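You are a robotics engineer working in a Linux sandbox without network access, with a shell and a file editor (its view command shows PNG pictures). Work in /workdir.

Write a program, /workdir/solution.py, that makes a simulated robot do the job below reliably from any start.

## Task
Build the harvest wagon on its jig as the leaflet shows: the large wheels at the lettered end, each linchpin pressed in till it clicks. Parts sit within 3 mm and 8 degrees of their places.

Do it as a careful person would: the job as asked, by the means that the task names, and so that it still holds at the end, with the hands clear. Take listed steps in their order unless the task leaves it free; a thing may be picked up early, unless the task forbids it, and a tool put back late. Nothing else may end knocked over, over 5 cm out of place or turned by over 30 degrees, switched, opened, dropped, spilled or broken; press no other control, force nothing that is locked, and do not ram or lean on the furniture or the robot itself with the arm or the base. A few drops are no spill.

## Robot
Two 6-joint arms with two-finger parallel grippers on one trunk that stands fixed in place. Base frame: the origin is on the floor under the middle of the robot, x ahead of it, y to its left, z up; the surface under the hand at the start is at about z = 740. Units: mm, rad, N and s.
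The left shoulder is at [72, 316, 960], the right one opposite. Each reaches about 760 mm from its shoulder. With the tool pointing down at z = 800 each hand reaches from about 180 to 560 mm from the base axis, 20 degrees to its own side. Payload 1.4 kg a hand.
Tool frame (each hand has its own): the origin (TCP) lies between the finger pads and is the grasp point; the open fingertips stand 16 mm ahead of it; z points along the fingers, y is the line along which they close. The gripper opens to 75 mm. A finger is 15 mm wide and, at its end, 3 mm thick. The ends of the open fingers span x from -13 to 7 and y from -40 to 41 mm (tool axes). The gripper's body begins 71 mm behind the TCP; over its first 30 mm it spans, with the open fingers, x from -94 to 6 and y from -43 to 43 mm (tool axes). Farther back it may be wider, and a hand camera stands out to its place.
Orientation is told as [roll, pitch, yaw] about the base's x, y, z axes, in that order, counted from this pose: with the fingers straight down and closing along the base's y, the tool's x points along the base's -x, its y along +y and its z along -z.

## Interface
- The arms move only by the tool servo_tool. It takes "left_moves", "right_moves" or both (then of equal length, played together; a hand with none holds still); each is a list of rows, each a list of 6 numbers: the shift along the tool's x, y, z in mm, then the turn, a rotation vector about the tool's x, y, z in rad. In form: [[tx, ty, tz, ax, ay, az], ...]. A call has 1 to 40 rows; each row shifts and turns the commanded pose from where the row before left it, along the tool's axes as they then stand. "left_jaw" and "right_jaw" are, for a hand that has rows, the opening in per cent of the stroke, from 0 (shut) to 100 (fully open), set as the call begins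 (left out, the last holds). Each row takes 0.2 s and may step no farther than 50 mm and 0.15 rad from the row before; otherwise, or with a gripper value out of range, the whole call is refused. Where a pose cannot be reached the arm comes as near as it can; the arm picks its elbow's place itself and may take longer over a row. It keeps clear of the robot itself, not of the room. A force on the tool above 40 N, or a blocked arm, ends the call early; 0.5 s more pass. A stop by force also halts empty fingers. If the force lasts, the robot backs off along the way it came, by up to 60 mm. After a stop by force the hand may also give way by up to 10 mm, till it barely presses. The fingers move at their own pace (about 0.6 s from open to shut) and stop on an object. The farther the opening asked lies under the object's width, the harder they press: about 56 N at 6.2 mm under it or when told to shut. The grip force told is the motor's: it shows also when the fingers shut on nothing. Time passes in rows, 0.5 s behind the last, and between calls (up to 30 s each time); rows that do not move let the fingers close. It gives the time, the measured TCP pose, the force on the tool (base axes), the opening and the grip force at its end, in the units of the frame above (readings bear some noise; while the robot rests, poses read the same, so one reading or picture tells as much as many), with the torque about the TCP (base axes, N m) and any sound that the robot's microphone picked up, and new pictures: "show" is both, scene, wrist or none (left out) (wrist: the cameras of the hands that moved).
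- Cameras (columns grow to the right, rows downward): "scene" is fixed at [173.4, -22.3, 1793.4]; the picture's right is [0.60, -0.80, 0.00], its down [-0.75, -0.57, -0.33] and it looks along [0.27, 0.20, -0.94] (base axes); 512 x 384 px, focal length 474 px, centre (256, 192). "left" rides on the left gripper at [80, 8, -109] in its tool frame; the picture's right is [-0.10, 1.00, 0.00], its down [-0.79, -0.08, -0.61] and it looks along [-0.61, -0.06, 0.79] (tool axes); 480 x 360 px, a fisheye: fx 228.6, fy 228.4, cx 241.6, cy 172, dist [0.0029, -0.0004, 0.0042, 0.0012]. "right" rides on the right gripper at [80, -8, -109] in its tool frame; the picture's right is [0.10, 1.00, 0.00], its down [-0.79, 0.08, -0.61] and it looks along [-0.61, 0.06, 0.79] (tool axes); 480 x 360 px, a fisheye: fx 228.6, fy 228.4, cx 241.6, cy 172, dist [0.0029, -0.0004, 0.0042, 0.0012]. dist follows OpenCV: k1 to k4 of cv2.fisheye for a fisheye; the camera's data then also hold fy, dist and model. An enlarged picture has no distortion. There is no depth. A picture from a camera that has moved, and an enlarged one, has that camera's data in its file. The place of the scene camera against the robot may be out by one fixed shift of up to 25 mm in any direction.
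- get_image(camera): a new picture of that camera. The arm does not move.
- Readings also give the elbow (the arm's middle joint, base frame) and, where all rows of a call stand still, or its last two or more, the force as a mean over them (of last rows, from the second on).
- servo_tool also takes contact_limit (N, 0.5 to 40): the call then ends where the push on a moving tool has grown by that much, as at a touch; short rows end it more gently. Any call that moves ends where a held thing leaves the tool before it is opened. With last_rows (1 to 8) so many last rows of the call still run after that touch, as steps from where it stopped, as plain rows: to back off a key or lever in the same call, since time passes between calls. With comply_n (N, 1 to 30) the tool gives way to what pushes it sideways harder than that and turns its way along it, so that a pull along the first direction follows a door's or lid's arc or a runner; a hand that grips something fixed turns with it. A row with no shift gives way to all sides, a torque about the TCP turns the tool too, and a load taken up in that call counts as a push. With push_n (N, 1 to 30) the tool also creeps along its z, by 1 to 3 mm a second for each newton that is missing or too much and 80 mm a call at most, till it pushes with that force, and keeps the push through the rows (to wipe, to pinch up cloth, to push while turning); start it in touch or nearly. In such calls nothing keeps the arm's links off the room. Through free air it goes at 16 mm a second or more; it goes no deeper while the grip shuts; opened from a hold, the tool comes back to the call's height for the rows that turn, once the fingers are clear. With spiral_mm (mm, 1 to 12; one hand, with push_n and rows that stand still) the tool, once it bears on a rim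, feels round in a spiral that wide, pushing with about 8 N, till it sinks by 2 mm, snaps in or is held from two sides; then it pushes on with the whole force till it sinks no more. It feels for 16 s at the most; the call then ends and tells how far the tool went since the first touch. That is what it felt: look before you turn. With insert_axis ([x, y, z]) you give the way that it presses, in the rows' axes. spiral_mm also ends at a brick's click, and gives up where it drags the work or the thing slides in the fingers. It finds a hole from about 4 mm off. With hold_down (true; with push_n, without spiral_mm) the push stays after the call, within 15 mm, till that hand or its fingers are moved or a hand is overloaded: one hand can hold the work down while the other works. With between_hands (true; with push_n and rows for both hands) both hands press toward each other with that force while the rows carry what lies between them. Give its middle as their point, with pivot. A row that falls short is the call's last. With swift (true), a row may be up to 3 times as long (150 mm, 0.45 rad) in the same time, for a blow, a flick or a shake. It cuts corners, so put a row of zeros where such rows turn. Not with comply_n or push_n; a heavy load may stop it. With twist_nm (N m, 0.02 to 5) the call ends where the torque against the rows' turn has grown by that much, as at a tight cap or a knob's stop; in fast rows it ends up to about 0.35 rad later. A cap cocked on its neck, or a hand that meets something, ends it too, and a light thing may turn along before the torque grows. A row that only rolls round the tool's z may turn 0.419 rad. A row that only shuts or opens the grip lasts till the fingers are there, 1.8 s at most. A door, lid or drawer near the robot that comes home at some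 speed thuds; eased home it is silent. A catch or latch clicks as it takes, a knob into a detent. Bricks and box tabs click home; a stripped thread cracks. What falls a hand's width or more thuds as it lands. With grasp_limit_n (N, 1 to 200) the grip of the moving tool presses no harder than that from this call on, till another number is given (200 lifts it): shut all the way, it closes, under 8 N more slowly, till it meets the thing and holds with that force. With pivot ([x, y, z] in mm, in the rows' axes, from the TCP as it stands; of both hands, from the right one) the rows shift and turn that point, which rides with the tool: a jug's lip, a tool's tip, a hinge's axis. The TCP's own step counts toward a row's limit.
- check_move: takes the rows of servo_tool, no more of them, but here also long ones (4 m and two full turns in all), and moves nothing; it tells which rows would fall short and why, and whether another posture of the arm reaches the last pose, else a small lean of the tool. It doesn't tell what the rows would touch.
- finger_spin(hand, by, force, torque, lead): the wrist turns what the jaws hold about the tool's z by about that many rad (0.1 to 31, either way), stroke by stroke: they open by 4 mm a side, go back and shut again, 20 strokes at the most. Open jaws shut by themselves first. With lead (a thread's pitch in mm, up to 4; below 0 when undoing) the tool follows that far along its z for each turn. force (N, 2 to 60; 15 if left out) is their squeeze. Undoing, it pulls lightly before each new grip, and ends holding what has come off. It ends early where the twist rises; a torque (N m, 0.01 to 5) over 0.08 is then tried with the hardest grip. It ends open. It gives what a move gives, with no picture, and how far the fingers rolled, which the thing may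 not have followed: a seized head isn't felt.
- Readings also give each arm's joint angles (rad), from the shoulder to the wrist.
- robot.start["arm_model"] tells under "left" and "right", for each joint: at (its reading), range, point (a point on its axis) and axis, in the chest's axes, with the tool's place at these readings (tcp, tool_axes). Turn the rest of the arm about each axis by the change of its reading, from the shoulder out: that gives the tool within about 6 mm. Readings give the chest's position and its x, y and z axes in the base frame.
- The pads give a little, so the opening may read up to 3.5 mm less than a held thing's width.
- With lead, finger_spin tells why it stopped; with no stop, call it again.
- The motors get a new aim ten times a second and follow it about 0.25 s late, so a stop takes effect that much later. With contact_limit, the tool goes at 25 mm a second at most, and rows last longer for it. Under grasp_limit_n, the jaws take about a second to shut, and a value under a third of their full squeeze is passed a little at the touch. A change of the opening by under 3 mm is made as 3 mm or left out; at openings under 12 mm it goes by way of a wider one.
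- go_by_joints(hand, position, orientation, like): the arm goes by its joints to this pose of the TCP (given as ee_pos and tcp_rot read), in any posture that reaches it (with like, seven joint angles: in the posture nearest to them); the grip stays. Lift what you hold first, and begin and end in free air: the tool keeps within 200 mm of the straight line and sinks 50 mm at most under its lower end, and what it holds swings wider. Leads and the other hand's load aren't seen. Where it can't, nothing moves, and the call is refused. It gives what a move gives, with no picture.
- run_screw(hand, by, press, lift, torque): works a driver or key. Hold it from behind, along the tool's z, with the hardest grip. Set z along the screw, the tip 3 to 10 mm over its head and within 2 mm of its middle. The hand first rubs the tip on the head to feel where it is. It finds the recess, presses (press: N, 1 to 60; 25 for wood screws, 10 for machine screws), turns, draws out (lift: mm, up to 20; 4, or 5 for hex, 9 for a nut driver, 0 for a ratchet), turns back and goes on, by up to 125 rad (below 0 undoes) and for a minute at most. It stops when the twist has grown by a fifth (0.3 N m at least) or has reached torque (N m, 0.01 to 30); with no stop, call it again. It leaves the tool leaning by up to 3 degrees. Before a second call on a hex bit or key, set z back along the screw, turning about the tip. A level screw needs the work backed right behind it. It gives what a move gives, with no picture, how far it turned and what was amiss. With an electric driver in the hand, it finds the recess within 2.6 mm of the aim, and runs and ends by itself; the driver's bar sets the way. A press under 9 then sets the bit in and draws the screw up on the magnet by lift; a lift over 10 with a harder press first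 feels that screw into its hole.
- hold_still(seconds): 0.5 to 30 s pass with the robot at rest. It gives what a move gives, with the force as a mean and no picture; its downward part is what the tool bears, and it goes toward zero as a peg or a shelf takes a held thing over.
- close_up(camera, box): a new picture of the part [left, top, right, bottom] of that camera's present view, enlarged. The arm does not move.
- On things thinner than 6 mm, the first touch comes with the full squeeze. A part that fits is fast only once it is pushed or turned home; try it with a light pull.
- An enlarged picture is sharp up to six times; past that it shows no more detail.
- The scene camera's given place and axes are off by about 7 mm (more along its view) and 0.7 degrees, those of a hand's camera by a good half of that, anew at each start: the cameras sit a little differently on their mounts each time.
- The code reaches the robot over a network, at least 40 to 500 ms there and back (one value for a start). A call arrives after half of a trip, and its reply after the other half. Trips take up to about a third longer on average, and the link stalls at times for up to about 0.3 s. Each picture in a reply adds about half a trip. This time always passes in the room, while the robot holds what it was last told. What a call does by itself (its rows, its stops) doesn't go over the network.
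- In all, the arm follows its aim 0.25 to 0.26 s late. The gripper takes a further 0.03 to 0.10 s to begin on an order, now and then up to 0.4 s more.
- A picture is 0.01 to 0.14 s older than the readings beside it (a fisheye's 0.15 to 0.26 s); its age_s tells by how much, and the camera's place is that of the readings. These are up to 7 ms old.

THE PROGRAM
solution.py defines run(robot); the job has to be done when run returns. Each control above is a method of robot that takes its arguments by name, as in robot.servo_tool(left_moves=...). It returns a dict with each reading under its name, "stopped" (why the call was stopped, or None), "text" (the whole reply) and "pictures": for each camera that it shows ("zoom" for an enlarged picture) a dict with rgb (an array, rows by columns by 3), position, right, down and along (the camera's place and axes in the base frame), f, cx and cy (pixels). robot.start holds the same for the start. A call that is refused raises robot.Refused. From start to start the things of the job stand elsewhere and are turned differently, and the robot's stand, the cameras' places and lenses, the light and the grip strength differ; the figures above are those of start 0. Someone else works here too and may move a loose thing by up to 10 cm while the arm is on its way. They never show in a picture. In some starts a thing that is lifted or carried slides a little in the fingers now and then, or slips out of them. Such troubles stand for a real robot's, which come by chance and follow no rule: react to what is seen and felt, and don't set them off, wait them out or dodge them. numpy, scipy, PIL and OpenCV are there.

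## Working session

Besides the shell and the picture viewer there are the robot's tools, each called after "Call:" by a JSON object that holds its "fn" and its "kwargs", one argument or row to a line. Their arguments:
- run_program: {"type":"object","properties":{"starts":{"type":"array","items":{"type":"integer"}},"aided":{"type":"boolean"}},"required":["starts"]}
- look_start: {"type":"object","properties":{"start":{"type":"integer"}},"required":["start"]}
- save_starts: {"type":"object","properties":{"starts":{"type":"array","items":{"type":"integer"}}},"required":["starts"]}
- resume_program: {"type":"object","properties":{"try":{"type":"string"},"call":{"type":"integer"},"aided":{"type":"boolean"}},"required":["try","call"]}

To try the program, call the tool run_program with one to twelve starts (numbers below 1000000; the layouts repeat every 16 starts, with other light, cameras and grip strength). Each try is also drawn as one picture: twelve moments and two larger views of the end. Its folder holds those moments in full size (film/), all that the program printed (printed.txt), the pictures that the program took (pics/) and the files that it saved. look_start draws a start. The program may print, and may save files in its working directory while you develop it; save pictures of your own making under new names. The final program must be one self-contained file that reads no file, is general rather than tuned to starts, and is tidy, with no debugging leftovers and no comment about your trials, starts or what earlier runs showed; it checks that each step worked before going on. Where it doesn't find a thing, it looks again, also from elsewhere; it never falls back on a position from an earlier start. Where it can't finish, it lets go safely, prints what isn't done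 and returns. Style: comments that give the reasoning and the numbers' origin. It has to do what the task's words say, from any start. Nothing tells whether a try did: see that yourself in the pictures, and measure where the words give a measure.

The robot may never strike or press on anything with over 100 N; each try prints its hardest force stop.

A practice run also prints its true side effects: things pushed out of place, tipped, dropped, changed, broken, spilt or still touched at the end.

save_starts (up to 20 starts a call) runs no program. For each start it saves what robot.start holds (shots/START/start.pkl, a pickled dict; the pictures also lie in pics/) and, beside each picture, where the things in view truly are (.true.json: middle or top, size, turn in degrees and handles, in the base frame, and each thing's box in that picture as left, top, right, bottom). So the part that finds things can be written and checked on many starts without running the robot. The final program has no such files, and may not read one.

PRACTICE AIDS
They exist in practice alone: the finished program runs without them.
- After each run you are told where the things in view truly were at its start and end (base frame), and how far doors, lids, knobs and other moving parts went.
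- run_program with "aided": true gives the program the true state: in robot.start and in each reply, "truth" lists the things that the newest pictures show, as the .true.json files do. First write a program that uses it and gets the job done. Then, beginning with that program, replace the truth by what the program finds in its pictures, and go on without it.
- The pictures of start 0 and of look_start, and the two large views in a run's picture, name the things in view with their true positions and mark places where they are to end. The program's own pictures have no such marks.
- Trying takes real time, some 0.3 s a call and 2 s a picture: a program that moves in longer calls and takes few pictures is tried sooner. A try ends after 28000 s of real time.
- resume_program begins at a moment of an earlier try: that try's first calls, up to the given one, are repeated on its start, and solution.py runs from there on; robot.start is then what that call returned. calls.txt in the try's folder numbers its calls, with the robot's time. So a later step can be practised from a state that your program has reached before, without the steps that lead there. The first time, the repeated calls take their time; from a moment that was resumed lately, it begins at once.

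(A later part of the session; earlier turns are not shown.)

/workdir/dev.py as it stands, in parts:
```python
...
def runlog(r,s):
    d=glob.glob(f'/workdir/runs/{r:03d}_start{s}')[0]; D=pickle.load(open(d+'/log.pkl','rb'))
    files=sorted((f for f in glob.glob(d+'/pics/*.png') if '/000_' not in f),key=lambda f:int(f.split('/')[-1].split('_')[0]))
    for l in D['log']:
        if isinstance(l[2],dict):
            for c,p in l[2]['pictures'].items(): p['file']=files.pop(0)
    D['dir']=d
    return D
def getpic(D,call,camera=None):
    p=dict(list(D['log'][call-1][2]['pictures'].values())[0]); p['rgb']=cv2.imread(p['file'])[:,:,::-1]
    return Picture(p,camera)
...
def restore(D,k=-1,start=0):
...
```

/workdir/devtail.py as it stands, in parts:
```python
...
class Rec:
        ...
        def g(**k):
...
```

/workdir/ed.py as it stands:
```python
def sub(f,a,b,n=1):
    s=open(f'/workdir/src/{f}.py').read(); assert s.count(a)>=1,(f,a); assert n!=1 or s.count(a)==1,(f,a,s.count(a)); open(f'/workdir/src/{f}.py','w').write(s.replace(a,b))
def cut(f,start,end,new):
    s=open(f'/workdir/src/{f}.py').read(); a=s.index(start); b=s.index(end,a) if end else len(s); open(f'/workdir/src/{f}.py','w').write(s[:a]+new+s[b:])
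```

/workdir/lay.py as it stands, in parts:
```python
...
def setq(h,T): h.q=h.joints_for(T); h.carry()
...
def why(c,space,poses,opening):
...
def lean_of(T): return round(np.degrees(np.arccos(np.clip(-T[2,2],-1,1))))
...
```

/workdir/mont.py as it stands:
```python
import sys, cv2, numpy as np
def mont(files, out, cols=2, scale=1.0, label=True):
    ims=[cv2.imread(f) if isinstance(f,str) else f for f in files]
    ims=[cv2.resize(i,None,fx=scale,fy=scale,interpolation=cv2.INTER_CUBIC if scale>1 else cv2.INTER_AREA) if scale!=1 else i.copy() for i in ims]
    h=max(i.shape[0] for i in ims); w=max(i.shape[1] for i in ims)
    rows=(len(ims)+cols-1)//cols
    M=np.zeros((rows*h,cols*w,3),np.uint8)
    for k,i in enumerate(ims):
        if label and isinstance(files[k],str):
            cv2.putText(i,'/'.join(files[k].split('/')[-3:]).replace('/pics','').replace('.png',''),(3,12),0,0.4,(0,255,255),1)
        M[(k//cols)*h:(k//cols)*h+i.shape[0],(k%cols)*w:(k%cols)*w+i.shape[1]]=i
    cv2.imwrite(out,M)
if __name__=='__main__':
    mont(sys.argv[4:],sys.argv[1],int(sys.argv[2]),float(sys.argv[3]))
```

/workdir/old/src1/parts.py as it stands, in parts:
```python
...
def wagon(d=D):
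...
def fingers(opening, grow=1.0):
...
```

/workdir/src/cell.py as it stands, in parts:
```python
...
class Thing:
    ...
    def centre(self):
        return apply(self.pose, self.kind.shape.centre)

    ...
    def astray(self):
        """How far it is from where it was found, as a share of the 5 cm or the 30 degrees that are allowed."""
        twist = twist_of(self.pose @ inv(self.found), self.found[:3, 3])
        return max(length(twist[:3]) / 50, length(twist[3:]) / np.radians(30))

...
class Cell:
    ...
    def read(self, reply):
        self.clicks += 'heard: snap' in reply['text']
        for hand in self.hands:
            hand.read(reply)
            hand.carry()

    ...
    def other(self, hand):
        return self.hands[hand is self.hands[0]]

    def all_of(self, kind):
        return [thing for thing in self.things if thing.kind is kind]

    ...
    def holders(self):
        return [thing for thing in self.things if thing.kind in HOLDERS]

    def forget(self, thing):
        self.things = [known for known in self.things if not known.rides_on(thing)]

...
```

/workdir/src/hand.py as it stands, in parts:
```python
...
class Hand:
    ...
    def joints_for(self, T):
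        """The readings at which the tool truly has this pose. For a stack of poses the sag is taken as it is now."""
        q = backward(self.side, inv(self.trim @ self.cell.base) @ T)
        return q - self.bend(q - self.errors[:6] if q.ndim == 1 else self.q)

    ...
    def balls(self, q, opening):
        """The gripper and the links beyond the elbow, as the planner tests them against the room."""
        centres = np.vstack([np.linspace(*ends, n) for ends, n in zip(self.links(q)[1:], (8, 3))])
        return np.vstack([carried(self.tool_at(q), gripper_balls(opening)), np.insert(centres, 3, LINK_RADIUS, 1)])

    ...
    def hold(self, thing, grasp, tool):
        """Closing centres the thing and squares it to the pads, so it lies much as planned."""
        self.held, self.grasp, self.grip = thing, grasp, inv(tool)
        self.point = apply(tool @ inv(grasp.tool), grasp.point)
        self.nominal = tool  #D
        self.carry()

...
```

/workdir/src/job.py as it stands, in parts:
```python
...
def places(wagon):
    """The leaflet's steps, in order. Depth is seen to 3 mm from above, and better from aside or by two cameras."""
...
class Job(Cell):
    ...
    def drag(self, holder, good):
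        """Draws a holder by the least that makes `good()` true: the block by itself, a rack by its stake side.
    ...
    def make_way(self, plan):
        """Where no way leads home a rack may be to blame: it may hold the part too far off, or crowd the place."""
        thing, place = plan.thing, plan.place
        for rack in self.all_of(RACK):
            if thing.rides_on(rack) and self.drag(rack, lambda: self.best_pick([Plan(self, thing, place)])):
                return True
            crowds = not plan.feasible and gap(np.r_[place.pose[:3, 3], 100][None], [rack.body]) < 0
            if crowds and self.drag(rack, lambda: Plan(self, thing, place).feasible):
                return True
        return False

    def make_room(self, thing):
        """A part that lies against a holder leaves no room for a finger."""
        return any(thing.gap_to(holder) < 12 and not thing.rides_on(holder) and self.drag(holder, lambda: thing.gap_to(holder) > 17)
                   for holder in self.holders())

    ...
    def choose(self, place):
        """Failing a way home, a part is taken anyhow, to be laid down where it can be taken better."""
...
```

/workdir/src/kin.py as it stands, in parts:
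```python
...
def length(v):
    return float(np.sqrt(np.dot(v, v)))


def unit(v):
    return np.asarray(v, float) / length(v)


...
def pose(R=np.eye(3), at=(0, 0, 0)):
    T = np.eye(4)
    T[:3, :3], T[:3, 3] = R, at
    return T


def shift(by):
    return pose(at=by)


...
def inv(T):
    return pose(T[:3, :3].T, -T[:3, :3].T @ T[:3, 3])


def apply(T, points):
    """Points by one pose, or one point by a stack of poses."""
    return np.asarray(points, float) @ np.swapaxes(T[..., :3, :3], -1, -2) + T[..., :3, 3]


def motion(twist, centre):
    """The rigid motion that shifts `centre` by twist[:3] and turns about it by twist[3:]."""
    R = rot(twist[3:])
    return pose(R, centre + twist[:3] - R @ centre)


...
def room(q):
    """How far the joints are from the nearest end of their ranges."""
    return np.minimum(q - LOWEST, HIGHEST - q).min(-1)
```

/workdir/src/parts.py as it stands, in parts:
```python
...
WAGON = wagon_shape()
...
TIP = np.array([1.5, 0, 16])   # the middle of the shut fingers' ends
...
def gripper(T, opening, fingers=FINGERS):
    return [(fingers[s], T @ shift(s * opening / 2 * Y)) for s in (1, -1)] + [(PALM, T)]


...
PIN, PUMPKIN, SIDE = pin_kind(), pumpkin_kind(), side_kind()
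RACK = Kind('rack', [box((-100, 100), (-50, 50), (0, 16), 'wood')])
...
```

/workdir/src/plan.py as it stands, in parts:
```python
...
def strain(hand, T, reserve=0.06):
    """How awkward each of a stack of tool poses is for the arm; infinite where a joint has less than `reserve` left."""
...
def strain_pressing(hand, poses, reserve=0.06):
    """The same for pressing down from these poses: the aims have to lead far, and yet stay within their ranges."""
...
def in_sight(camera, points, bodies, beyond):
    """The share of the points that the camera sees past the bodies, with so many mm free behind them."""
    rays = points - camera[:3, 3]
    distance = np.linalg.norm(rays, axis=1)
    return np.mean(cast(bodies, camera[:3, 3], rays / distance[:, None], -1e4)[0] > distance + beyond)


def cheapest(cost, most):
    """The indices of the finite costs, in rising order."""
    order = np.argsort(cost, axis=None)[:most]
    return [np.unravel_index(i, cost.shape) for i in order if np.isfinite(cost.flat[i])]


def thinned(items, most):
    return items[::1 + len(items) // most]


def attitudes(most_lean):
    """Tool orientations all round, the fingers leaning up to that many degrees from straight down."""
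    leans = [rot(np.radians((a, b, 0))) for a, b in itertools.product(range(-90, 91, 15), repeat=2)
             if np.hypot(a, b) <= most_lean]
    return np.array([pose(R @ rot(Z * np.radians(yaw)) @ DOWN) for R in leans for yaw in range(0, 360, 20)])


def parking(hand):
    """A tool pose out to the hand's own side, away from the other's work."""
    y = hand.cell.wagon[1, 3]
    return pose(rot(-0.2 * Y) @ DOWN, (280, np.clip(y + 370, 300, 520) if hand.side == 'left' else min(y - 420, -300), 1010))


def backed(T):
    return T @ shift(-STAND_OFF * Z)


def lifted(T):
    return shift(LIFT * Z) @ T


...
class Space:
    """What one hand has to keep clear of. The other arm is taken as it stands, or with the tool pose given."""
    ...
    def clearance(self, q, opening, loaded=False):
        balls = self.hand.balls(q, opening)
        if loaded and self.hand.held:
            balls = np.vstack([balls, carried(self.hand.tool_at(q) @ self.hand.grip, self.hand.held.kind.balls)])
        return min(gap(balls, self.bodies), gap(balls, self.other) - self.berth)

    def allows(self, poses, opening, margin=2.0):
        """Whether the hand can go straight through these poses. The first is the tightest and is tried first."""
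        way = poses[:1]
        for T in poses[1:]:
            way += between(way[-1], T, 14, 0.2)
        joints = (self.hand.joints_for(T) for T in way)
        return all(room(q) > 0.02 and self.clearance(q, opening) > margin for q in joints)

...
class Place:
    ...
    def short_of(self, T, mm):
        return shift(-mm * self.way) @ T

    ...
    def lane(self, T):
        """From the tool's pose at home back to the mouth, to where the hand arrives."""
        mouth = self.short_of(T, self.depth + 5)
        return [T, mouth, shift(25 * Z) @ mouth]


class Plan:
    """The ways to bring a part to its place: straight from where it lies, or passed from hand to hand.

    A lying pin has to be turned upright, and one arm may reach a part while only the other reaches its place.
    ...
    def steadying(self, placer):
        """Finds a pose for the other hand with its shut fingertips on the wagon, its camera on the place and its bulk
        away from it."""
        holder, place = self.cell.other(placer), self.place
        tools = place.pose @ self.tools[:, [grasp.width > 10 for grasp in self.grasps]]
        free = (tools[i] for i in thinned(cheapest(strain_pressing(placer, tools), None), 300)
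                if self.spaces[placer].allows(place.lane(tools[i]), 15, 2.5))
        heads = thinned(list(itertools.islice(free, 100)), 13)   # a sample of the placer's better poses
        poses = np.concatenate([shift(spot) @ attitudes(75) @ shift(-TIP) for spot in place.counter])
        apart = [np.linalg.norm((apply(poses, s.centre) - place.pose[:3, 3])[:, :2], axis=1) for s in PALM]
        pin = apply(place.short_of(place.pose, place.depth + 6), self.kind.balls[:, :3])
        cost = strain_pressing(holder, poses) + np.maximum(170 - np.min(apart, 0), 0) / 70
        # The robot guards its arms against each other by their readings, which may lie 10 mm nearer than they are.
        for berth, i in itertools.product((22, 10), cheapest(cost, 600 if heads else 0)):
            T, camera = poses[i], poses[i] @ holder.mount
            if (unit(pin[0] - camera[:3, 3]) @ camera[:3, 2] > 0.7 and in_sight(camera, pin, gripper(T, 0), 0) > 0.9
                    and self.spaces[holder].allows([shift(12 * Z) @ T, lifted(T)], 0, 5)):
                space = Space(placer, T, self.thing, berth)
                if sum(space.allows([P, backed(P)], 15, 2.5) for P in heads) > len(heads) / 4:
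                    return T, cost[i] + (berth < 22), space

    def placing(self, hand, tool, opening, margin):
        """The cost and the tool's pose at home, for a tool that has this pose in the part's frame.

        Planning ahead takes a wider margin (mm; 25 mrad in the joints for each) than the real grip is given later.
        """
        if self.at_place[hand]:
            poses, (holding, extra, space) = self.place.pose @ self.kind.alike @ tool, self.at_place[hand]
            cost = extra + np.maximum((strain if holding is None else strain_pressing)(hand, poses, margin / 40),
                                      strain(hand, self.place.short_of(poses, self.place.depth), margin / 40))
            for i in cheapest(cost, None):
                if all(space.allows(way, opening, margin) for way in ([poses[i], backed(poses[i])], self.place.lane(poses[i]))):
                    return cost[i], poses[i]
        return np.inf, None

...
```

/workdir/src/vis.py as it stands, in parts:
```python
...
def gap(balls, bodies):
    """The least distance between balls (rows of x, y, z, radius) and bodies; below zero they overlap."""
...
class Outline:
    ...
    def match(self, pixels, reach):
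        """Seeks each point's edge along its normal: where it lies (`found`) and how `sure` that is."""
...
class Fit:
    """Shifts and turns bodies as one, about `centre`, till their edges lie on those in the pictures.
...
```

```bash
cd /workdir; export OMP_NUM_THREADS=1; sed -n 1,140p src/hand.py; cat > t49.py <<'E'
from lay import *
from collections import Counter
for r,s,k in ((40,142,'end'),(37,110,6)):
  D=runlog(r,s)
  c=restore(D,k,s); c.steps=places(c.wagon); place=c.steps[7]; print(place.name, apply(inv(c.base),c.wagon[:3,3]), [t.centre for t in c.all_of(RACK)])
  pin=[t for t in c.all_of(PIN) if not t.mounted][0]
  self=Plan.__new__(Plan); self.cell,self.thing,self.place,self.kind,self.grasps=c,pin,place,PIN,PIN.grasps
  self.tools = self.kind.alike[:, None] @ np.array([grasp.tool for grasp in self.grasps])
  self.spaces = {hand: Space(hand, parking(c.other(hand)), pin) for hand in c.hands}
  for placer in c.hands:
    holder=c.other(placer)
    tools = place.pose @ self.tools[:, [grasp.width > 10 for grasp in self.grasps]]
    a=cheapest(strain(placer, tools), None); b=cheapest(strain_pressing(placer, tools), None)
    free=[tools[i] for i in thinned(b,300) if self.spaces[placer].allows(place.lane(tools[i]), 15, 2.5)]
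    poses = np.concatenate([shift(spot) @ attitudes(75) @ shift(-TIP) for spot in place.counter])
    cost = strain_pressing(holder, poses)
    print(placer.side,'reach',len(a),'press',len(b),'free',len(free),'leans',sorted(set(lean_of(T) for T in free)),'holder',np.isfinite(strain(holder,poses)).sum(),np.isfinite(cost).sum())
    print(Counter(why(c,self.spaces[placer],place.lane(tools[i]),15) for i in thinned(b,100)))
    heads=thinned(free[:100],13); C=Counter()
    pinp = apply(place.short_of(place.pose, place.depth + 6), self.kind.balls[:, :3])
    for i in cheapest(cost,600 if heads else 0):
        T, camera = poses[i], poses[i] @ holder.mount
        if not unit(pinp[0] - camera[:3, 3]) @ camera[:3, 2] > 0.7: C['gaze']+=1; continue
        if not in_sight(camera, pinp, gripper(T, 0), 0) > 0.9: C['sight']+=1; continue
        if not self.spaces[holder].allows([shift(12 * Z) @ T, lifted(T)], 0, 5): C['free']+=1; continue
        space = Space(placer, T, self.thing, 10)
        C[sum(space.allows([P, backed(P)], 15, 2.5) for P in heads)]+=1
    print(len(heads),C)
E
python3 t49.py
```

```text
# ---------------------------------------------------------------------------------------------------- the arms

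STIFFNESS = np.array([80, 80, 80, 10, 10, 10.0])      # N m/rad, from the joints' lag when pressing on the table
DITHER = np.array([10, 15, 17, 15, 13, 10]) / 1000    # rad; about twice the lag that friction leaves
SIGNS = np.array(list(itertools.product((1,), *5 * [(1, -1)])))
HAND_MASS_CENTRE = np.array([-44.0, 0, -90])
# An arm's errors in rad: six joint offsets, six sags for a metre of the hand's lever, three tilts of the camera.
# The sags are those of this kind of arm, measured by its camera; the calibration refines all fifteen.
USUAL_ERRORS = np.r_[np.zeros(6), 0, 0.026, 0.005, 0.058, 0.058, 0, np.zeros(3)]
ERROR_SPREAD = np.r_[np.full(6, 0.04), 1e-4, 0.012, 0.012, 0.03, 0.03, 1e-4, np.full(3, 0.008)]
LINK_RADIUS = 42.0
KNOB = np.array([1.15 * unit(v) for v in itertools.product((-1, 0, 1), repeat=3) if any(v)])   # holds a unit ball


class Eye:
    """A camera where it stands now. Its pictures hold for as long as nothing moves."""

    def __init__(self, robot, name, camera):
        self.robot, self.name = robot, name
        self.lens = Picture(robot.start['pictures'][name], camera)

    def sees(self, point):
        return self.lens.inside(self.lens.project(point), 10)[0]

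    def wide(self):
        return Picture(self.robot.get_image(camera=self.name)['pictures'][self.name], self.lens.camera)

    def zoom(self, point, size):
        """An enlarged picture, `size` mm across at that point; beyond six times or 5 px/mm it would tell no more."""
        lens = self.lens
        width = np.clip(max(size, 96) * lens.scale(point), lens.size[0] / 6, 240)
        half = np.array([width, width if lens.fisheye else 0.75 * width]) / 2
        middle = np.clip(lens.project(point)[0], half, lens.size - half)
        reply = self.robot.close_up(camera=self.name, box=[int(v) for v in np.r_[middle - half, middle + half]])
        return Picture(reply['pictures']['zoom'], lens.camera)


class Hand:
    """One arm with its gripper and camera. `q` are the joints as read, `tool` is where the TCP truly is."""

    def __init__(self, cell, side):
        self.cell, self.robot, self.side = cell, cell.robot, side
        self.errors = USUAL_ERRORS
        self.trim = np.eye(4)            # what the last look added to that; it holds near where it was taken
        self.held = self.grip = None     # the thing in the fingers and its pose in the tool's frame
        self.grasp = None
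        self.haven = None                # a free pose to which it can go straight back from where it works
        self.bearing = None              # while it holds the wagon down: its readings for no force
        self.watching = False            # whether its camera looks on at the other hand's work
        self.failed = []                 # the havens from which a step went wrong
        self.lead = np.zeros(6)          # by how much the joints' aims have to lead the readings that are wanted
        self.read(self.robot.start)
        self.rest()
        self.adrift = False
        self.seat = inv(forward(side, self.q)) @ Picture(self.robot.start['pictures'][side]).told

    def read(self, reply):
        def value(name):
            return reply[f'{self.side}_{name}']

        R = Rotation.from_euler('xyz', value('tcp_rot')).as_matrix() @ DOWN
        self.q = backward(self.side, pose(R, value('ee_pos')))
        self.opening, self.force = value('opening'), np.array(value('ft_force'))

    def rest(self):
        """At the start and after a stop the robot commands the pose that it measured then, which is known roughly only."""
        self.aim, self.adrift = self.q + self.lead, True
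        self.command = forward(self.side, self.aim)

    def renew_command(self):
        """Gives the present aim as an absolute pose, so that the commanded one is known exactly again."""
        T = forward(self.side, self.aim)
        at, angles = T[:3, 3].round(1), Rotation.from_matrix(T[:3, :3] @ DOWN).as_euler('xyz').round(3)
        with contextlib.suppress(self.robot.Refused):
            self.cell.read(self.robot.go_by_joints(hand=self.side, position=at.tolist(), orientation=angles.tolist(),
                                                   like=np.insert(self.aim, 2, 0).tolist()))
            self.command, self.adrift = pose(Rotation.from_euler('xyz', angles).as_matrix() @ DOWN, at), False

    # ---- where it is

    def levers(self, q):
        points, axes, T = chain(self.side, q)
        return (np.cross(apply(T, HAND_MASS_CENTRE) - points, -Z) * axes).sum(1) / 1000

    def bend(self, q):
        """By how much the true joint angles differ from the readings q."""
        return self.errors[:6] + self.errors[6:12] * self.levers(q)

    def tool_at(self, q):
        return self.trim @ self.cell.base @ forward(self.side, q + self.bend(q))

    @property
    def tool(self):
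        return self.tool_at(self.q)

    @property
    def mount(self):
        """The camera's pose on the tool. It is tilted about the fingertips, which so keep their place in its view."""
        return motion(np.r_[0, 0, 0, self.errors[12:]], PINCH * Z) @ self.seat

    def joints_for(self, T):
        """The readings at which the tool truly has this pose. For a stack of poses the sag is taken as it is now."""
        q = backward(self.side, inv(self.trim @ self.cell.base) @ T)
        return q - self.bend(q - self.errors[:6] if q.ndim == 1 else self.q)

    def jacobian(self, q, centre):
        """The twist about `centre` for a radian of each joint."""
        points, axes, _ = chain(self.side, q)
        return np.c_[np.cross(axes, centre - points), axes].T

    def links(self, q):
        """The ends of the upper arm, of the forearm and of the roll motor, which sticks out ahead of the wrist."""
        points, axes, _ = chain(self.side, q + self.bend(self.q))
        motor = points[4] - 70 * axes[4] * SENSE[self.side][4]
        return apply(self.cell.base, [points[1:3], points[2:4], [points[4], motor]])

    def balls(self, q, opening):
        """The gripper and the links beyond the elbow, as the planner tests them against the room."""
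        centres = np.vstack([np.linspace(*ends, n) for ends, n in zip(self.links(q)[1:], (8, 3))])
        return np.vstack([carried(self.tool_at(q), gripper_balls(opening)), np.insert(centres, 3, LINK_RADIUS, 1)])

    def bodies(self, q=None, fingers=FINGERS):
        q = self.q if q is None else q
        links = Shape([Solid((ends[:, None] + LINK_RADIUS * KNOB).reshape(-1, 3)) for ends in self.links(q)])
        return gripper(self.tool_at(q), self.opening, fingers) + [(links, np.eye(4))]

    def eye(self):
        return Eye(self.robot, self.side, self.tool @ self.mount)

    def view_fingertips(self):
        return Eye(self.robot, self.side, self.seat).zoom(PINCH * Z, 110)

    def place_camera(self, pictures):
        """Corrects the camera's place on the hand by pictures of the open fingertips. Tells whether they were seen."""
        fit = Fit(pictures, gripper(np.eye(4), self.opening, TIPS)[:2], [], PINCH * Z, (6, 6, 6, 0.003, 0.003, 0.003),
                  search=8, rounds=(8, 5, 3, 2))
        if fit.agreement > 0.6:
            self.seat = inv(fit.motion) @ self.seat
front right linchpin [589.42 153.11 738.47] [array([621.99, -82.09, 748.41]), array([498.69, 396.49, 747.34])]
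left reach 114 press 114 free 0 leans [] holder 464 464
Counter({'finger-small wheel[0]@0': 30, 'finger-small wheel[3]@0': 15, 'palm-large wheel[0]@0': 12})
0 Counter()
right reach 37 press 37 free 3 leans [56, 60] holder 1591 1590
Counter({'finger-small wheel[3]@0': 22, 'palm-rack[0]@0': 8, None: 5, 'palm-large wheel[0]@0': 1, 'joint3@1': 1})
3 Counter({0: 352, 'sight': 140, 'gaze': 90, 'free': 18})
front right linchpin [590.61 150.37 737.49] [array([500.23, 362.14, 748.39]), array([ 614.68, -120.68,  748.31])]
left reach 112 press 112 free 0 leans [] holder 492 492
Counter({'finger-small wheel[3]@0': 21, 'palm-large wheel[0]@0': 17, 'finger-small wheel[0]@0': 15, 'palm-large wheel[1]@0': 1, 'palm-small wheel[0]@0': 1, 'palm-large wheel[3]@0': 1})
0 Counter()
right reach 43 press 43 free 5 leans [56, 60] holder 1576 1576
Counter({'finger-small wheel[3]@0': 23, 'palm-rack[0]@0': 9, None: 7, 'palm-large wheel[0]@0': 3, 'joint3@1': 1})
5 Counter({2: 320, 'sight': 129, 'gaze': 83, 0: 42, 'free': 17, 1: 9})
```

```bash
cd /workdir; export OMP_NUM_THREADS=1; cat > t49.py <<'E'
from lay import *
from collections import Counter
for r,s,k in ((40,142,'end'),(37,110,6)):
 for norack in (0,1):
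  D=runlog(r,s)
  c=restore(D,k,s); c.steps=places(c.wagon); place=c.steps[7]
  rack=min(c.all_of(RACK),key=lambda t:t.centre[1])
  print(s,'rack gap',gap(np.r_[place.pose[:3, 3], 100][None], [rack.body]), 'norack',norack)
  if norack: c.forget(rack)
  pin=[t for t in c.all_of(PIN) if not t.mounted][0]
  placer=c.hands[1]; space=Space(placer, parking(c.hands[0]), pin)
  G=[g for g in PIN.grasps if g.width>10]
  tools = place.pose @ PIN.alike[:, None] @ np.array([g.tool for g in G])
  b=cheapest(strain_pressing(placer, tools), None)
  for i in b:
    T=tools[i]; w=why(c,space,place.lane(T),15)
    if not w or 'wheel' not in w: print('  ',i[0],G[i[1]].point[2],lean_of(T),'heading',round(np.degrees(np.arctan2(T[1,2],T[0,2]))),'room',round(room(placer.joints_for(T)),2),w,why(c,space,[T,backed(T)],15), round(space.clearance(placer.joints_for(T),15),1),round(space.clearance(placer.joints_for(backed(T)),15),1))
E
python3 t49.py
```

```text
142 rack gap 23.480763920834022 norack 0
   6 11.0 56 heading 45 room 0.36 None None 2.1 19.1
   7 11.0 56 heading 53 room 0.27 None None 2.9 3.9
   8 11.0 60 heading 60 room 0.31 None palm-stake side[1]@1 3.4 -5.8
   8 7.5 60 heading 60 room 0.31 palm-rack[0]@0 palm-rack[0]@0 1.0 -4.3
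   7 11.0 60 heading 53 room 0.44 None palm-stake side[1]@1 2.6 -0.9
   7 7.5 60 heading 53 room 0.44 palm-rack[0]@0 palm-rack[0]@0 1.0 -0.9
   6 7.5 60 heading 45 room 0.51 palm-rack[0]@0 palm-rack[0]@0 0.2 19.3
   8 11.0 64 heading 60 room 0.45 palm-rack[0]@0 palm-rack[0]@0 -7.2 -3.8
   9 11.0 64 heading 68 room 0.27 palm-rack[0]@0 palm-rack[0]@0 -7.2 -3.2
   7 11.0 64 heading 53 room 0.56 palm-rack[0]@0 palm-rack[0]@0 -7.3 -0.3
   6 11.0 52 heading 45 room 0.13 None None 2.4 18.6
   6 11.0 64 heading 45 room 0.62 palm-rack[0]@0 palm-rack[0]@0 -7.3 12.4
   5 11.0 64 heading 38 room 0.65 palm-rack[0]@0 palm-rack[0]@0 -2.1 17.7
   8 11.0 56 heading 60 room 0.08 joint3@1 palm-stake side[1]@1 3.8 3.8
142 rack gap 23.480763920834022 norack 1
   6 11.0 56 heading 45 room 0.36 None None 2.1 30.0
   7 11.0 56 heading 53 room 0.27 None None 2.9 30.0
   8 11.0 60 heading 60 room 0.31 None None 3.4 30.0
   8 7.5 60 heading 60 room 0.31 None None 2.2 30.0
   7 11.0 60 heading 53 room 0.44 None None 2.6 30.0
   8 11.0 64 heading 60 room 0.45 None None 3.0 30.0
   9 11.0 64 heading 68 room 0.27 None None 3.9 30.0
   7 11.0 64 heading 53 room 0.56 None None 2.2 30.0
   6 11.0 52 heading 45 room 0.13 None None 2.4 30.0
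   8 11.0 56 heading 60 room 0.08 joint3@1 None 3.8 30.0
110 rack gap 27.458099524532145 norack 0
   7 11.0 56 heading 52 room 0.33 None None 2.9 5.0
   6 11.0 56 heading 45 room 0.41 None None 2.1 17.1
   6 11.0 52 heading 45 room 0.21 None None 2.4 20.1
   8 11.0 60 heading 60 room 0.36 None palm-stake side[1]@1 3.4 -6.3
   8 7.5 60 heading 60 room 0.36 palm-rack[0]@0 palm-rack[0]@0 1.2 -6.3
   7 11.0 60 heading 52 room 0.48 None palm-stake side[1]@1 2.6 -2.9
   7 7.5 60 heading 52 room 0.48 palm-rack[0]@0 palm-rack[0]@0 1.2 -3.2
   6 7.5 60 heading 45 room 0.55 palm-rack[0]@0 palm-rack[0]@0 0.2 17.4
   9 11.0 64 heading 67 room 0.32 palm-rack[0]@0 palm-rack[0]@0 -7.0 -4.7
   8 11.0 64 heading 60 room 0.49 palm-rack[0]@0 palm-rack[0]@0 -7.0 -5.5
   8 11.0 56 heading 60 room 0.17 None None 3.8 4.7
   7 11.0 64 heading 52 room 0.6 palm-rack[0]@0 palm-rack[0]@0 -7.0 -0.8
   6 11.0 64 heading 45 room 0.66 palm-rack[0]@0 palm-rack[0]@0 -7.1 12.5
   5 11.0 64 heading 37 room 0.69 palm-rack[0]@0 palm-rack[0]@0 -3.4 17.8
   9 11.0 60 heading 67 room 0.13 None palm-stake side[1]@1 4.7 -6.3
   9 7.5 60 heading 67 room 0.13 palm-rack[0]@0 palm-rack[0]@0 1.2 -6.3
   7 11.0 52 heading 52 room 0.07 joint3@1 None 3.3 19.5
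110 rack gap 27.458099524532145 norack 1
   7 11.0 56 heading 52 room 0.33 None None 2.9 30.0
   6 11.0 56 heading 45 room 0.41 None None 2.1 30.0
   6 11.0 52 heading 45 room 0.21 None None 2.4 30.0
   8 11.0 60 heading 60 room 0.36 None None 3.4 30.0
   8 7.5 60 heading 60 room 0.36 None None 2.2 30.0
   7 11.0 60 heading 52 room 0.48 None None 2.6 30.0
   9 11.0 64 heading 67 room 0.32 None None 3.9 30.0
   8 11.0 64 heading 60 room 0.49 None None 3.0 30.0
   8 11.0 56 heading 60 room 0.17 None None 3.8 30.0
   7 11.0 64 heading 52 room 0.6 None None 2.2 30.0
   9 11.0 60 heading 67 room 0.13 None None 4.0 30.0
   9 7.5 60 heading 67 room 0.13 None None 3.2 30.0
   7 11.0 52 heading 52 room 0.07 joint3@1 None 3.3 30.0
```

```bash
cd /workdir; export OMP_NUM_THREADS=1; cat > t47.py <<'E'
from ed import *
sub('plan','''                if self.spaces[placer].allows(place.lane(tools[i]), 15, 2.5))
''','''                if all(self.spaces[placer].allows(way, 15, 2.5) for way in place.ways(tools[i])))
''')
sub('plan','''                if all(space.allows(way, opening, margin) for way in ([poses[i], backed(poses[i])], self.place.lane(poses[i]))):
''','''                if all(space.allows(way, opening, margin) for way in self.place.ways(poses[i])):
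''')
sub('plan','''        return [T, mouth, shift(25 * Z) @ mouth]
''','''        return [T, mouth, shift(25 * Z) @ mouth]

    def ways(self, T):
        """The hand comes by the lane and leaves along its fingers."""
        return self.lane(T), [T, backed(T)]
''')
cut('job','''            crowds = not plan.feasible and gap(''','''    def make_room(''','''            if not plan.feasible:
                self.forget(rack)
                crowds, self.things = Plan(self, thing, place).feasible, things
                if crowds and self.drag(rack, lambda: Plan(self, thing, place).feasible):
                    return True
        return False

''')
sub('job','''        thing, place = plan.thing, plan.place
        for rack in self.all_of(RACK):''','''        thing, place, things = plan.thing, plan.place, self.things
        for rack in self.all_of(RACK):''')
E
python3 t47.py; cat > t49.py <<'E'
from lay import *
D=runlog(40,142)
c=restore(D,'end',142); c.steps=places(c.wagon); place=c.steps[7]
S=[s for t,s in D['snaps'] if t=='prep'][0]
for t in c.holders():
    t.found=min((P for n,P,m in S['things'] if n==t.kind.name),key=lambda P:length(P[:3,3]-t.pose[:3,3]))
def take(th,h,g,tool,op): setq(h,th.pose@tool); h.hold(th,g,tool); print('  slide',end=' ')
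def creep(h): return lambda poses,step: setq(h,poses[-1])
def let_go(h): h.held=None; setq(h,parking(h))
c.take,c.let_go,c.look_at,c.review=take,let_go,lambda *a:None,lambda **a:None
for h in c.hands: h.creep=creep(h); setq(h,parking(h))
c.undone=lambda: c.steps[7:]
t0=time.time(); P,k=c.choose(place); print(k[0],k[1].side,k[2].point,time.time()-t0,[t.astray() for t in c.holders()])
E
timeout 550 python3 t49.py;  for s in 129 131 133; do grep -h "wheel short\|=====.*wheel\|LARGE look_at\|SMALL look_at\|stroke\|miss\|slid\|insert" runs/040_start$s/dev.txt | awk '/insert.*wheel|pick.*wheel/{w=1;printf "\n%s %s %s %s lean %s: ",$1,$4,$5,$7,$9} /insert.*linch/{w=0; printf "\n   %s %s %s pin: ",$1,$4,$5} /miss/{if(w){for(i=1;i<=NF;i++)if($i=="short")printf "%s ",$(i+1)}} /stroke/{if(w)printf "S%s ",$4} /wheel short/{printf "check %s",$NF} /insert pumpkin/{exit}'; echo; done
```

```text
drag rack [47.11 42.25 -0.43  0.    0.01 -0.03]
  slide 6.105592238896294 left [-0. -0. -9.] 15.280489683151245 [3.2186880085038537e-15, 0.02052881200393353, 0.34030341215049936]

[66 rear left left lean 0.0: 45.9 40.47 40.72 45.07 31.93 33.4 S4 -0.52 -0.52 
[109 rear right left lean 7.0: 45.72 32.74 33.46 S4 -0.65 -0.65 
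   [139 rear left pin: check 0.68
   [254 rear right pin: check -0.32
[305 front left left lean 7.0: 46.43 35.33 37.82 S4 -1.1 -1.1 
[332 front right left lean 15.0: 46.06 30.99 31.83 S4 -0.49 -0.49 
   [361 front left pin: check 4.52
   [450 front left pin: check -0.03
   [523 front right pin: check 0.48

[67 rear left left lean 0.0: 45.4 31.19 31.33 S4 -0.37 -0.37 
[92 rear right left lean 7.0: 45.95 32.11 32.8 S4 -0.56 -0.56 
   [119 rear left pin: check 2.25
   [203 rear right pin: check 0.57
[255 front left left lean 0.0: 46.42 31.31 31.11 S4 -0.7 -0.7 
[281 front right left lean 15.0: 46.07 31.83 32.0 S4 -0.74 -0.74 
   [348 front left pin: check 2.33
   [446 front right pin: check 8.42
   [534 front right pin: check 0.84

[66 rear left left lean 0.0: 46.0 31.19 32.08 S4 -0.16 -0.16 
[92 rear right left lean 7.0: 45.61 33.16 34.1 S4 -0.68 -0.68 
   [121 rear left pin: check 1.82
   [195 rear right pin: check -0.28
[245 front left left lean 8.0: 46.38 32.15 33.23 S4 -1.06 -1.06 
[290 front right left lean 30.0: 47.38 33.16 34.97 S4 0.62 0.62 
   [320 front left pin: check 5.4
   [390 front left pin: check 3.79
   [501 front left pin: check 1.97
   [589 front right pin: check 3.04
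   [679 front right pin: check 1.88
```

```bash
cd /workdir; sed -n 140,260p src/hand.py
```

```text
            self.seat = inv(fit.motion) @ self.seat
        return fit.agreement > 0.6

    def correct(self, by):
        """Takes in that the hand truly lies this motion away from where it was believed to be."""
        self.trim = by @ self.trim
        self.carry()

    def untrim(self):
        self.trim = np.eye(4)
        self.carry()

    def carry(self):
        if self.held:
            self.held.pose = self.tool @ self.grip

    def feels(self, grasp):
        """Whether the opening is that of this grasp. The pads give by up to 3.5 mm, and grooves take up to a tenth."""
        return max(0.9 * grasp.width - 3.5, 0.5) < self.opening < grasp.width + 2

    def hold(self, thing, grasp, tool):
        """Closing centres the thing and squares it to the pads, so it lies much as planned."""
        self.held, self.grasp, self.grip = thing, grasp, inv(tool)
        self.point = apply(tool @ inv(grasp.tool), grasp.point)
        self.nominal = tool  #D
        self.carry()

    # ---- how it moves

    def rows(self, aims):
        """The joints' aims as rows of servo_tool, whose limits are 50 mm and 0.15 rad a row."""
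        rows = []
        for q in np.clip(aims, LOWEST + 0.01, HIGHEST - 0.01):
            for T in between(self.command, forward(self.side, q), 49, 0.149):
                # The robot takes rows to 0.1 mm; rounding them here keeps count of its commanded pose.
                step = inv(self.command) @ T
                by, about = step[:3, 3].round(1), rotvec(step[:3, :3]).round(4)
                rows.append([*by.tolist(), *about.tolist()])
                self.command = self.command @ pose(rot(about), by)
        self.aim = aims[-1]
        return rows

    def play(self, aims, opening=None):
        jaw = {} if opening is None else {f'{self.side}_jaw': float(np.clip(opening / 0.75, 0, 100))}
        self.cell.play({self: aims}, **jaw)

    def jaws(self, opening):
        """Three still rows give the fingers their 0.6 s."""
        self.play([self.aim] * 3, opening)

    def follow(self, joints, opening=None):
        """Goes through these readings in turn, at about 200 mm/s."""
        aims = [self.aim]
        for q in joints:
            start, goal = aims[-1], q + self.lead
            way = length(forward(self.side, goal)[:3, 3] - forward(self.side, start)[:3, 3])
            aims += list(np.linspace(start, goal, int(max(way / 35, np.abs(goal - start).max() / 0.11)) + 2)[1:])
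            aims.append(goal)   # a still row, so that the corner isn't cut
        self.play(aims[1:], opening)

    def line(self, poses, step):
        """The aims for straight ways through these poses, `step` mm a row."""
        way = [self.tool]
        for T in poses:
            way += between(way[-1], T, step, step / 100)
        joints = [self.joints_for(T) for T in way[1:]]
        if room(np.array(joints)).min() < -0.05:
            raise Trouble(f'the {self.side} arm cannot reach that far')
        return [q + self.lead for q in joints]

    def glide(self, *poses, step=10, opening=None):
        self.play(self.line(poses, step), opening)

    def dither(self):
        """A swing of every joint, with the signs that move the fingertips least."""
        J = self.jacobian(self.q, apply(forward(self.side, self.q), PINCH * Z))[:3]
        return min(DITHER * SIGNS, key=lambda swing_: length(J @ swing_))

    def shake(self, before=(), size=1.0):
        """Friction lets the joints stick up to 10 mrad short; a fading shake leaves each in the middle of that band."""
        aim, dither, n = before[-1] if len(before) else self.aim, size * self.dither(), 2 * int(8 * size)
        self.play(list(before) + [aim + dither * (1 - i / n) * (-1) ** i for i in range(n + 1)])

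    def settle(self, T, within=1.3, size=1.0):
        """Goes there as exactly as the readings allow; a third of what is still missing is added to the aim's lead."""
        aims, goal = self.line([T], 10), self.joints_for(T)
        for _ in range(2):
            self.shake(aims, size)
            self.lead = np.clip(self.lead + 0.35 * (goal - self.q), -0.04, 0.04)
            say('      settle', apply(self.tool, PINCH * Z) - apply(T, PINCH * Z), 'lead', (self.lead * 1e3).round(1))  #D
            if length(apply(self.tool, PINCH * Z) - apply(T, PINCH * Z)) < within:
                break
            aims = [goal + self.lead]

    def creep(self, poses, step):
        """Goes through these poses, `step` mm a row, shaking lightly all the way so that chamfers can guide the part."""
        aims, dither = self.line(poses, step), 0.5 * self.dither()
        self.shake([q + dither * (-1) ** i for i, q in enumerate(aims[:-1])] + aims[-1:], 0.5)

    def relax(self):
        """Takes all push off: the aim returns to where the joints are."""
        self.bearing = None
        self.shake(list(np.linspace(self.aim, self.q + self.lead, 4)[1:]), 0.4)

    def push(self, q, force):
        """By how much each joint's aim has to lead for the fingertips to exert this force vector.

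        Shifting the aim straight along the force instead would twist the soft wrist and push sideways as well.
        """
        return force @ self.jacobian(q, apply(forward(self.side, q), TIP))[:3] / 1000 / STIFFNESS

    def stroke(self, end, force, keep=0 * Z):
        """Aims that lead on to the readings `end`, rise to this force beyond them and ease off to the force `keep`.

        They never stand still on the way, since the robot takes an arm that rests far from its aim to be blocked.
        """
        peak, after = (end + self.lead + self.push(end, f) for f in (force, keep))
        rise = [*np.linspace(self.aim, peak, 13)[1:], peak]
        return [q + 0.5 * self.dither() * (-1) ** i for i, q in enumerate(rise)] + list(np.linspace(peak, after, 9)[1:])
```

```bash
cd /workdir; export OMP_NUM_THREADS=1; cat > t50.py <<'E'
from dev import *
import re
for r,s in ((40,129),(40,131),(40,133),(39,130),(39,132),(39,128)):
    D=runlog(r,s); txt=open(D['dir']+'/dev.txt').read().split('\n')
    W=[S for t,S in D['snaps'] if t=='prep'][0]['wagon']; steps=places(W); cur=None; out=[]
    for n,l in enumerate(txt):
        m=re.match(r'\[(\d+) ',l)
        if not m: continue
        call=int(m.group(1))
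        if '=====' in l: name=l.split('===== ')[1]; cur=next(p for p in steps if p.name==name); stroke=False
        if ' stroke ' in l: stroke=True
        if 'pick ' in l: stroke=False
        if 'look_at' in l and stroke and ('SMALL' in l or 'LARGE' in l):
            pl=cur.wheel or cur; p=getpic(D,call,D['cams'][call]); wheel=(pl.kind.shape,pl.pose)
            # wheel and wagon fitted apart in the same picture, the depth being held
            f=Fit([p],[(WAGON,W)],[wheel],pl.pose[:3,3],(3,3,3,.01,.01,.01),search=4,rounds=(8,5,3,1.5)); p.camera=inv(f.motion)@p.camera
            g=Fit([p],[wheel],[(WAGON,W)],pl.pose[:3,3],(.3,5,.3,.02,.02,.02),W[:3,:3],search=8,rounds=(8,5,3,1.5))
            out.append(f"{pl.name[:9]}@{call} released {(pl.pose-g.motion@pl.pose)[:3,3]@pl.way:.1f} ({f.count},{g.agreement:.1f})")
        if 'wheel short' in l: out.append(f"{cur.name[:9]}@{call} CHECK {l.split()[-1]}")
    print(r,s); print('   '+'\n   '.join(sorted(out,key=lambda o:(o[:9],int(o.split('@')[1].split()[0])))))
E
python3 t50.py | paste - - - | cut -c1-170; python3 ov.py 40 131 3 0.8 299p 446p 273p
```

```text
40 129	   front lef@322 released 3.0 (218,1.0)	   front lef@377 CHECK 4.52
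   front lef@413 released 0.0 (230,1.0)	   front lef@465 CHECK -0.03	   front rig@349 released 0.0 (230,1.0)
   front rig@538 CHECK 0.48	   rear left@100 released -0.6 (228,1.0)	   rear left@154 CHECK 0.68
   rear righ@126 released -0.5 (236,1.0)	   rear righ@269 CHECK -0.32	40 131
   front lef@272 released 0.1 (222,1.0)	   front lef@363 CHECK 2.33	   front rig@298 released -0.1 (226,1.0)
   front rig@461 CHECK 8.42	   front rig@495 released 0.7 (232,1.0)	   front rig@549 CHECK 0.84
   rear left@83 released -0.0 (234,1.0)	   rear left@134 CHECK 2.25	   rear righ@108 released 0.0 (225,1.0)
   rear righ@218 CHECK 0.57	40 133	   front lef@262 released -0.6 (224,1.0)
   front lef@335 CHECK 5.4	   front lef@371 released 0.4 (223,1.0)	   front lef@406 CHECK 3.79
   front lef@442 released 1.2 (226,1.0)	   front lef@516 CHECK 1.97	   front rig@307 released 0.6 (262,1.0)
   front rig@604 CHECK 3.04	   front rig@640 released 0.1 (241,1.0)	   front rig@694 CHECK 1.88
   rear left@83 released -0.0 (219,1.0)	   rear left@137 CHECK 1.82	   rear righ@109 released -0.6 (234,1.0)
   rear righ@210 CHECK -0.28	39 130	   front lef@445 released 3.1 (221,1.0)
   front lef@554 CHECK 6.45	   front lef@589 released -0.4 (236,0.9)	   front lef@662 CHECK -0.26
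   front rig@470 released -0.0 (231,0.9)	   front rig@785 CHECK 0.72	   rear left@152 released -0.2 (228,1.0)
   rear left@207 CHECK 1.71	   rear righ@178 released -0.2 (232,1.0)	   rear righ@392 CHECK 0.03
39 132	   front lef@278 released -0.3 (213,1.0)	   front lef@399 CHECK 0.91
   front rig@336 released 3.0 (197,1.0)	   front rig@491 CHECK 3.52	   front rig@525 released 0.2 (223,1.0)
   front rig@593 CHECK 0.28	   rear left@80 released -0.4 (218,1.0)	   rear left@134 CHECK 0.87
   rear righ@106 released -0.6 (249,1.0)	   rear righ@209 CHECK 0.54	39 128
   front lef@271 released -0.3 (214,1.0)	   front lef@327 CHECK 2.35	   front rig@299 released -0.3 (232,0.9)
   front rig@399 CHECK -0.02	   rear left@87 released -0.4 (241,1.0)	   rear left@141 CHECK 2.77
   rear righ@114 released -0.4 (232,1.0)	   rear righ@217 CHECK 0.37	
1
```

```bash
cd /workdir; f(){ grep -v "settle\|review\|fit WAGON" runs/040_start$1/dev.txt | grep -B$3 -A$4 "TROUBLE.*$2" | cut -c1-175; echo; }; f 135 "no free way" 3 3; f 136 "blocked" 5 4; f 136 "no pumpkin" 2 6; f 133 "fingers missed" 5 1; f 129 "not where" 2 1; f 142 "does not see" 4 6
```

```text
[498 937s] hand over [372.47   4.94 888.33] leans [np.float64(34.0), np.float64(41.0)] [0.  0.  7.5] 11
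[501 946s]   fit PIN check_grip pics [501] agree 0.99 n 58/59 move [ 0.11 -0.15 -0.13] [-0.16 -0.35  0.26] sd [0.55 0.7  0.89]
[501 946s]    grip [ 1.2  -0.17 13.  ] [ 0.09 -0.53 -0.33]
[501 946s] TROUBLE front right linchpin the right arm finds no free way
[516 958s]   fit PIN check_grip pics [516] agree 0.88 n 52/59 move [-0.14 -0.03  0.2 ] [-0.01 -0.15 -0.05] sd [0.87 0.24 1.09]
[516 958s]    grip [ 1.29 -0.2  12.77] [ 0.1  -0.68 -0.29]
[516 958s] hand over [370.     2.59 889.66] leans [np.float64(15.0), np.float64(53.0)] [0.  0.  7.5] 11
[519 974s]   fit PIN check_grip pics [519] agree 0.96 n 59/62 move [ 0.16 -0.1  -0.2 ] [-0.15 -0.27  0.08] sd [0.6  0.5  1.01]
[519 974s]    grip [ 1.12 -0.19 12.99] [ 0.15 -1.   -0.29]
[519 974s] TROUBLE front right linchpin the right arm finds no free way
[532 985s]   fit PIN check_grip pics [532] agree 0.87 n 51/58 move [-0.17 -0.03  0.19] [-0.01  0.05 -0.06] sd [0.85 0.24 1.09]
[532 985s]    grip [ 1.25 -0.21 12.77] [ 0.17 -0.94 -0.24]
[532 985s] hand over [372.47   4.94 888.33] leans [np.float64(34.0), np.float64(54.0)] [0.  0.  7.5] 11

[427 942s]   fit PIN check_grip pics [427] agree 0.77 n 39/57 move [0.39 0.66 0.14] [-0.07 -0.01  0.25] sd [0.22 0.65 1.34]
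[427 942s]    grip [ 1.13  0.01 12.31] [ 0.23 -0.03 -0.13]
[427 942s] insert front right linchpin left lean 30.0 q [0.26 1.07 0.95 0.82 1.98 0.86]
[427 942s] steady right [-62.  30.  68.] lean 75.0
[435 969s] TEXT ['stopped in row 4 (right hand): the arm was blocked (hand on something outside); the commanded pose is now the measured one'] stopped in row 4 (right hand): t
[436 970s] TROUBLE front right linchpin stopped in row 4 (right hand): the arm was blocked (hand on something outside); the commanded pose is now the measured one
[449 984s]   fit PIN check_grip pics [449] agree 1.00 n 56/56 move [-0.11  0.03  0.05] [ 0.09 -0.43 -0.03] sd [1.11 0.18 1.15]
[449 984s]    grip [ 1.23  0.04 12.25] [ 0.15 -0.46 -0.07]
[449 984s] insert front right linchpin left lean 30.0 q [0.26 1.08 0.94 0.83 1.98 0.87]
[449 984s] steady right [-62.  30.  68.] lean 75.0

[499 1082s]   fit PIN look_at pics [499] agree 0.77 n 46/63 move [-0.77 -0.83  0.42] [-0.05  0.15  0.19] sd [1.51 0.97 1.25]
[502 1093s] ===== pumpkin
[502 1093s] TROUBLE pumpkin no pumpkin can be found and reached
[517 1109s] search -150 140 ['pumpkin']
[519 1118s] search -150 -140 ['pumpkin']
[522 1126s] pick pumpkin [729.65  30.96 767.08] left lean 61.0 [ 0.  0. 48.] 6.5
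[526 1142s]   fit PUMPKIN look_at pics [526] agree 0.88 n 176/199 move [ 1.05  2.79 -2.17] [ 0.48 -0.1   0.16] sd [0.31 0.17 0.1 ]
[529 1152s]   fit PUMPKIN look_at pics [529] agree 0.82 n 240/292 move [ 0.86  0.2  -0.04] [-0.85 -0.04  0.48] sd [0.27 0.15 0.07]
[531 1158s]    at [-1.82  0.19  0.91  0.   -0.   -0.  ]

[447 1123s] pick linchpin [400.24   1.77 745.45] right lean 30.0 [-0. -0. -9.] 3.2
[450 1143s]   fit PIN look_at pics [450] agree 0.89 n 62/73 move [-1.75 -0.02  1.05] [ 0.18 -0.19  0.42] sd [1.26 1.27 1.15]
[452 1148s]   fit PIN look_at pics [452] agree 0.85 n 45/56 move [-0.14 -0.72  0.19] [ 0.07 -0.08 -0.13] sd [1.4  1.47 1.1 ]
[455 1158s]    at [-2.12 -0.09 -0.17  0.   -0.    0.  ]
[456 1159s]    opening 9.2 3.2
[456 1159s] TROUBLE front left linchpin the fingers missed the linchpin
[469 1170s] pick linchpin [400.55   2.25 745.71] right lean 30.0 [-0. -0. -9.] 3.2

[180 397s] pick linchpin [304.35 159.17 745.51] left lean 21.0 [-0. -0. -9.] 3.2
[185 432s]   fit PIN look_at pics [185] agree 0.03 n 2/77 move [10.09 -7.76  1.38] [-0.05  0.03  1.28] sd [2.65 1.4  2.68]
[185 432s] TROUBLE rear right linchpin the linchpin is not where it was
[225 458s] pick linchpin [310.6   39.69 745.49] left lean 17.0 [-0. -0. -9.] 3.2

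[359 888s] hand over [453.35   7.07 887.07] leans [np.float64(45.0), np.float64(61.0)] [-0. -0. -9.] 3.2
[362 896s]   fit PIN check_grip pics [362] agree 0.70 n 23/39 move [0.01 0.11 0.06] [-0.6   0.08 -0.06] sd [0.31 1.68 0.4 ]
[362 896s]    grip [ 1.41 -0.11 12.4 ] [ 0.05 -0.59  0.2 ]
[366 906s]   fit PIN line_up pics [366] agree 0.45 n 23/55 move [-2.49  0.56 -1.54] [ 0.02 -0.01 -0.01] sd [0.4  2.73 0.4 ]
[366 906s] TROUBLE front left linchpin the right hand does not see the linchpin
[382 924s]   fit PIN check_grip pics [382] agree 0.98 n 38/39 move [ 0.03  0.   -0.01] [ 0.01 -0.05  0.13] sd [1.08 0.16 1.11]
[382 924s]    grip [ 1.38 -0.11 12.42] [ 0.02 -0.64  0.07]
[382 924s] hand over [453.35   8.66 885.  ] leans [np.float64(60.0), np.float64(32.0)] [-0. -0. -9.] 3.2
[385 940s]   fit PIN check_grip pics [385] agree 0.74 n 24/38 move [0.   0.01 0.02] [0.02 0.02 0.01] sd [0.22 1.72 0.16]
[385 940s]    grip [ 1.37 -0.11 12.4 ] [ 0.01 -0.62  0.05]
[389 949s]   fit PIN line_up pics [389] agree 0.65 n 33/49 move [-2.8   0.75 -1.94] [-0.02  0.    0.  ] sd [1.65 0.59 2.26]
```

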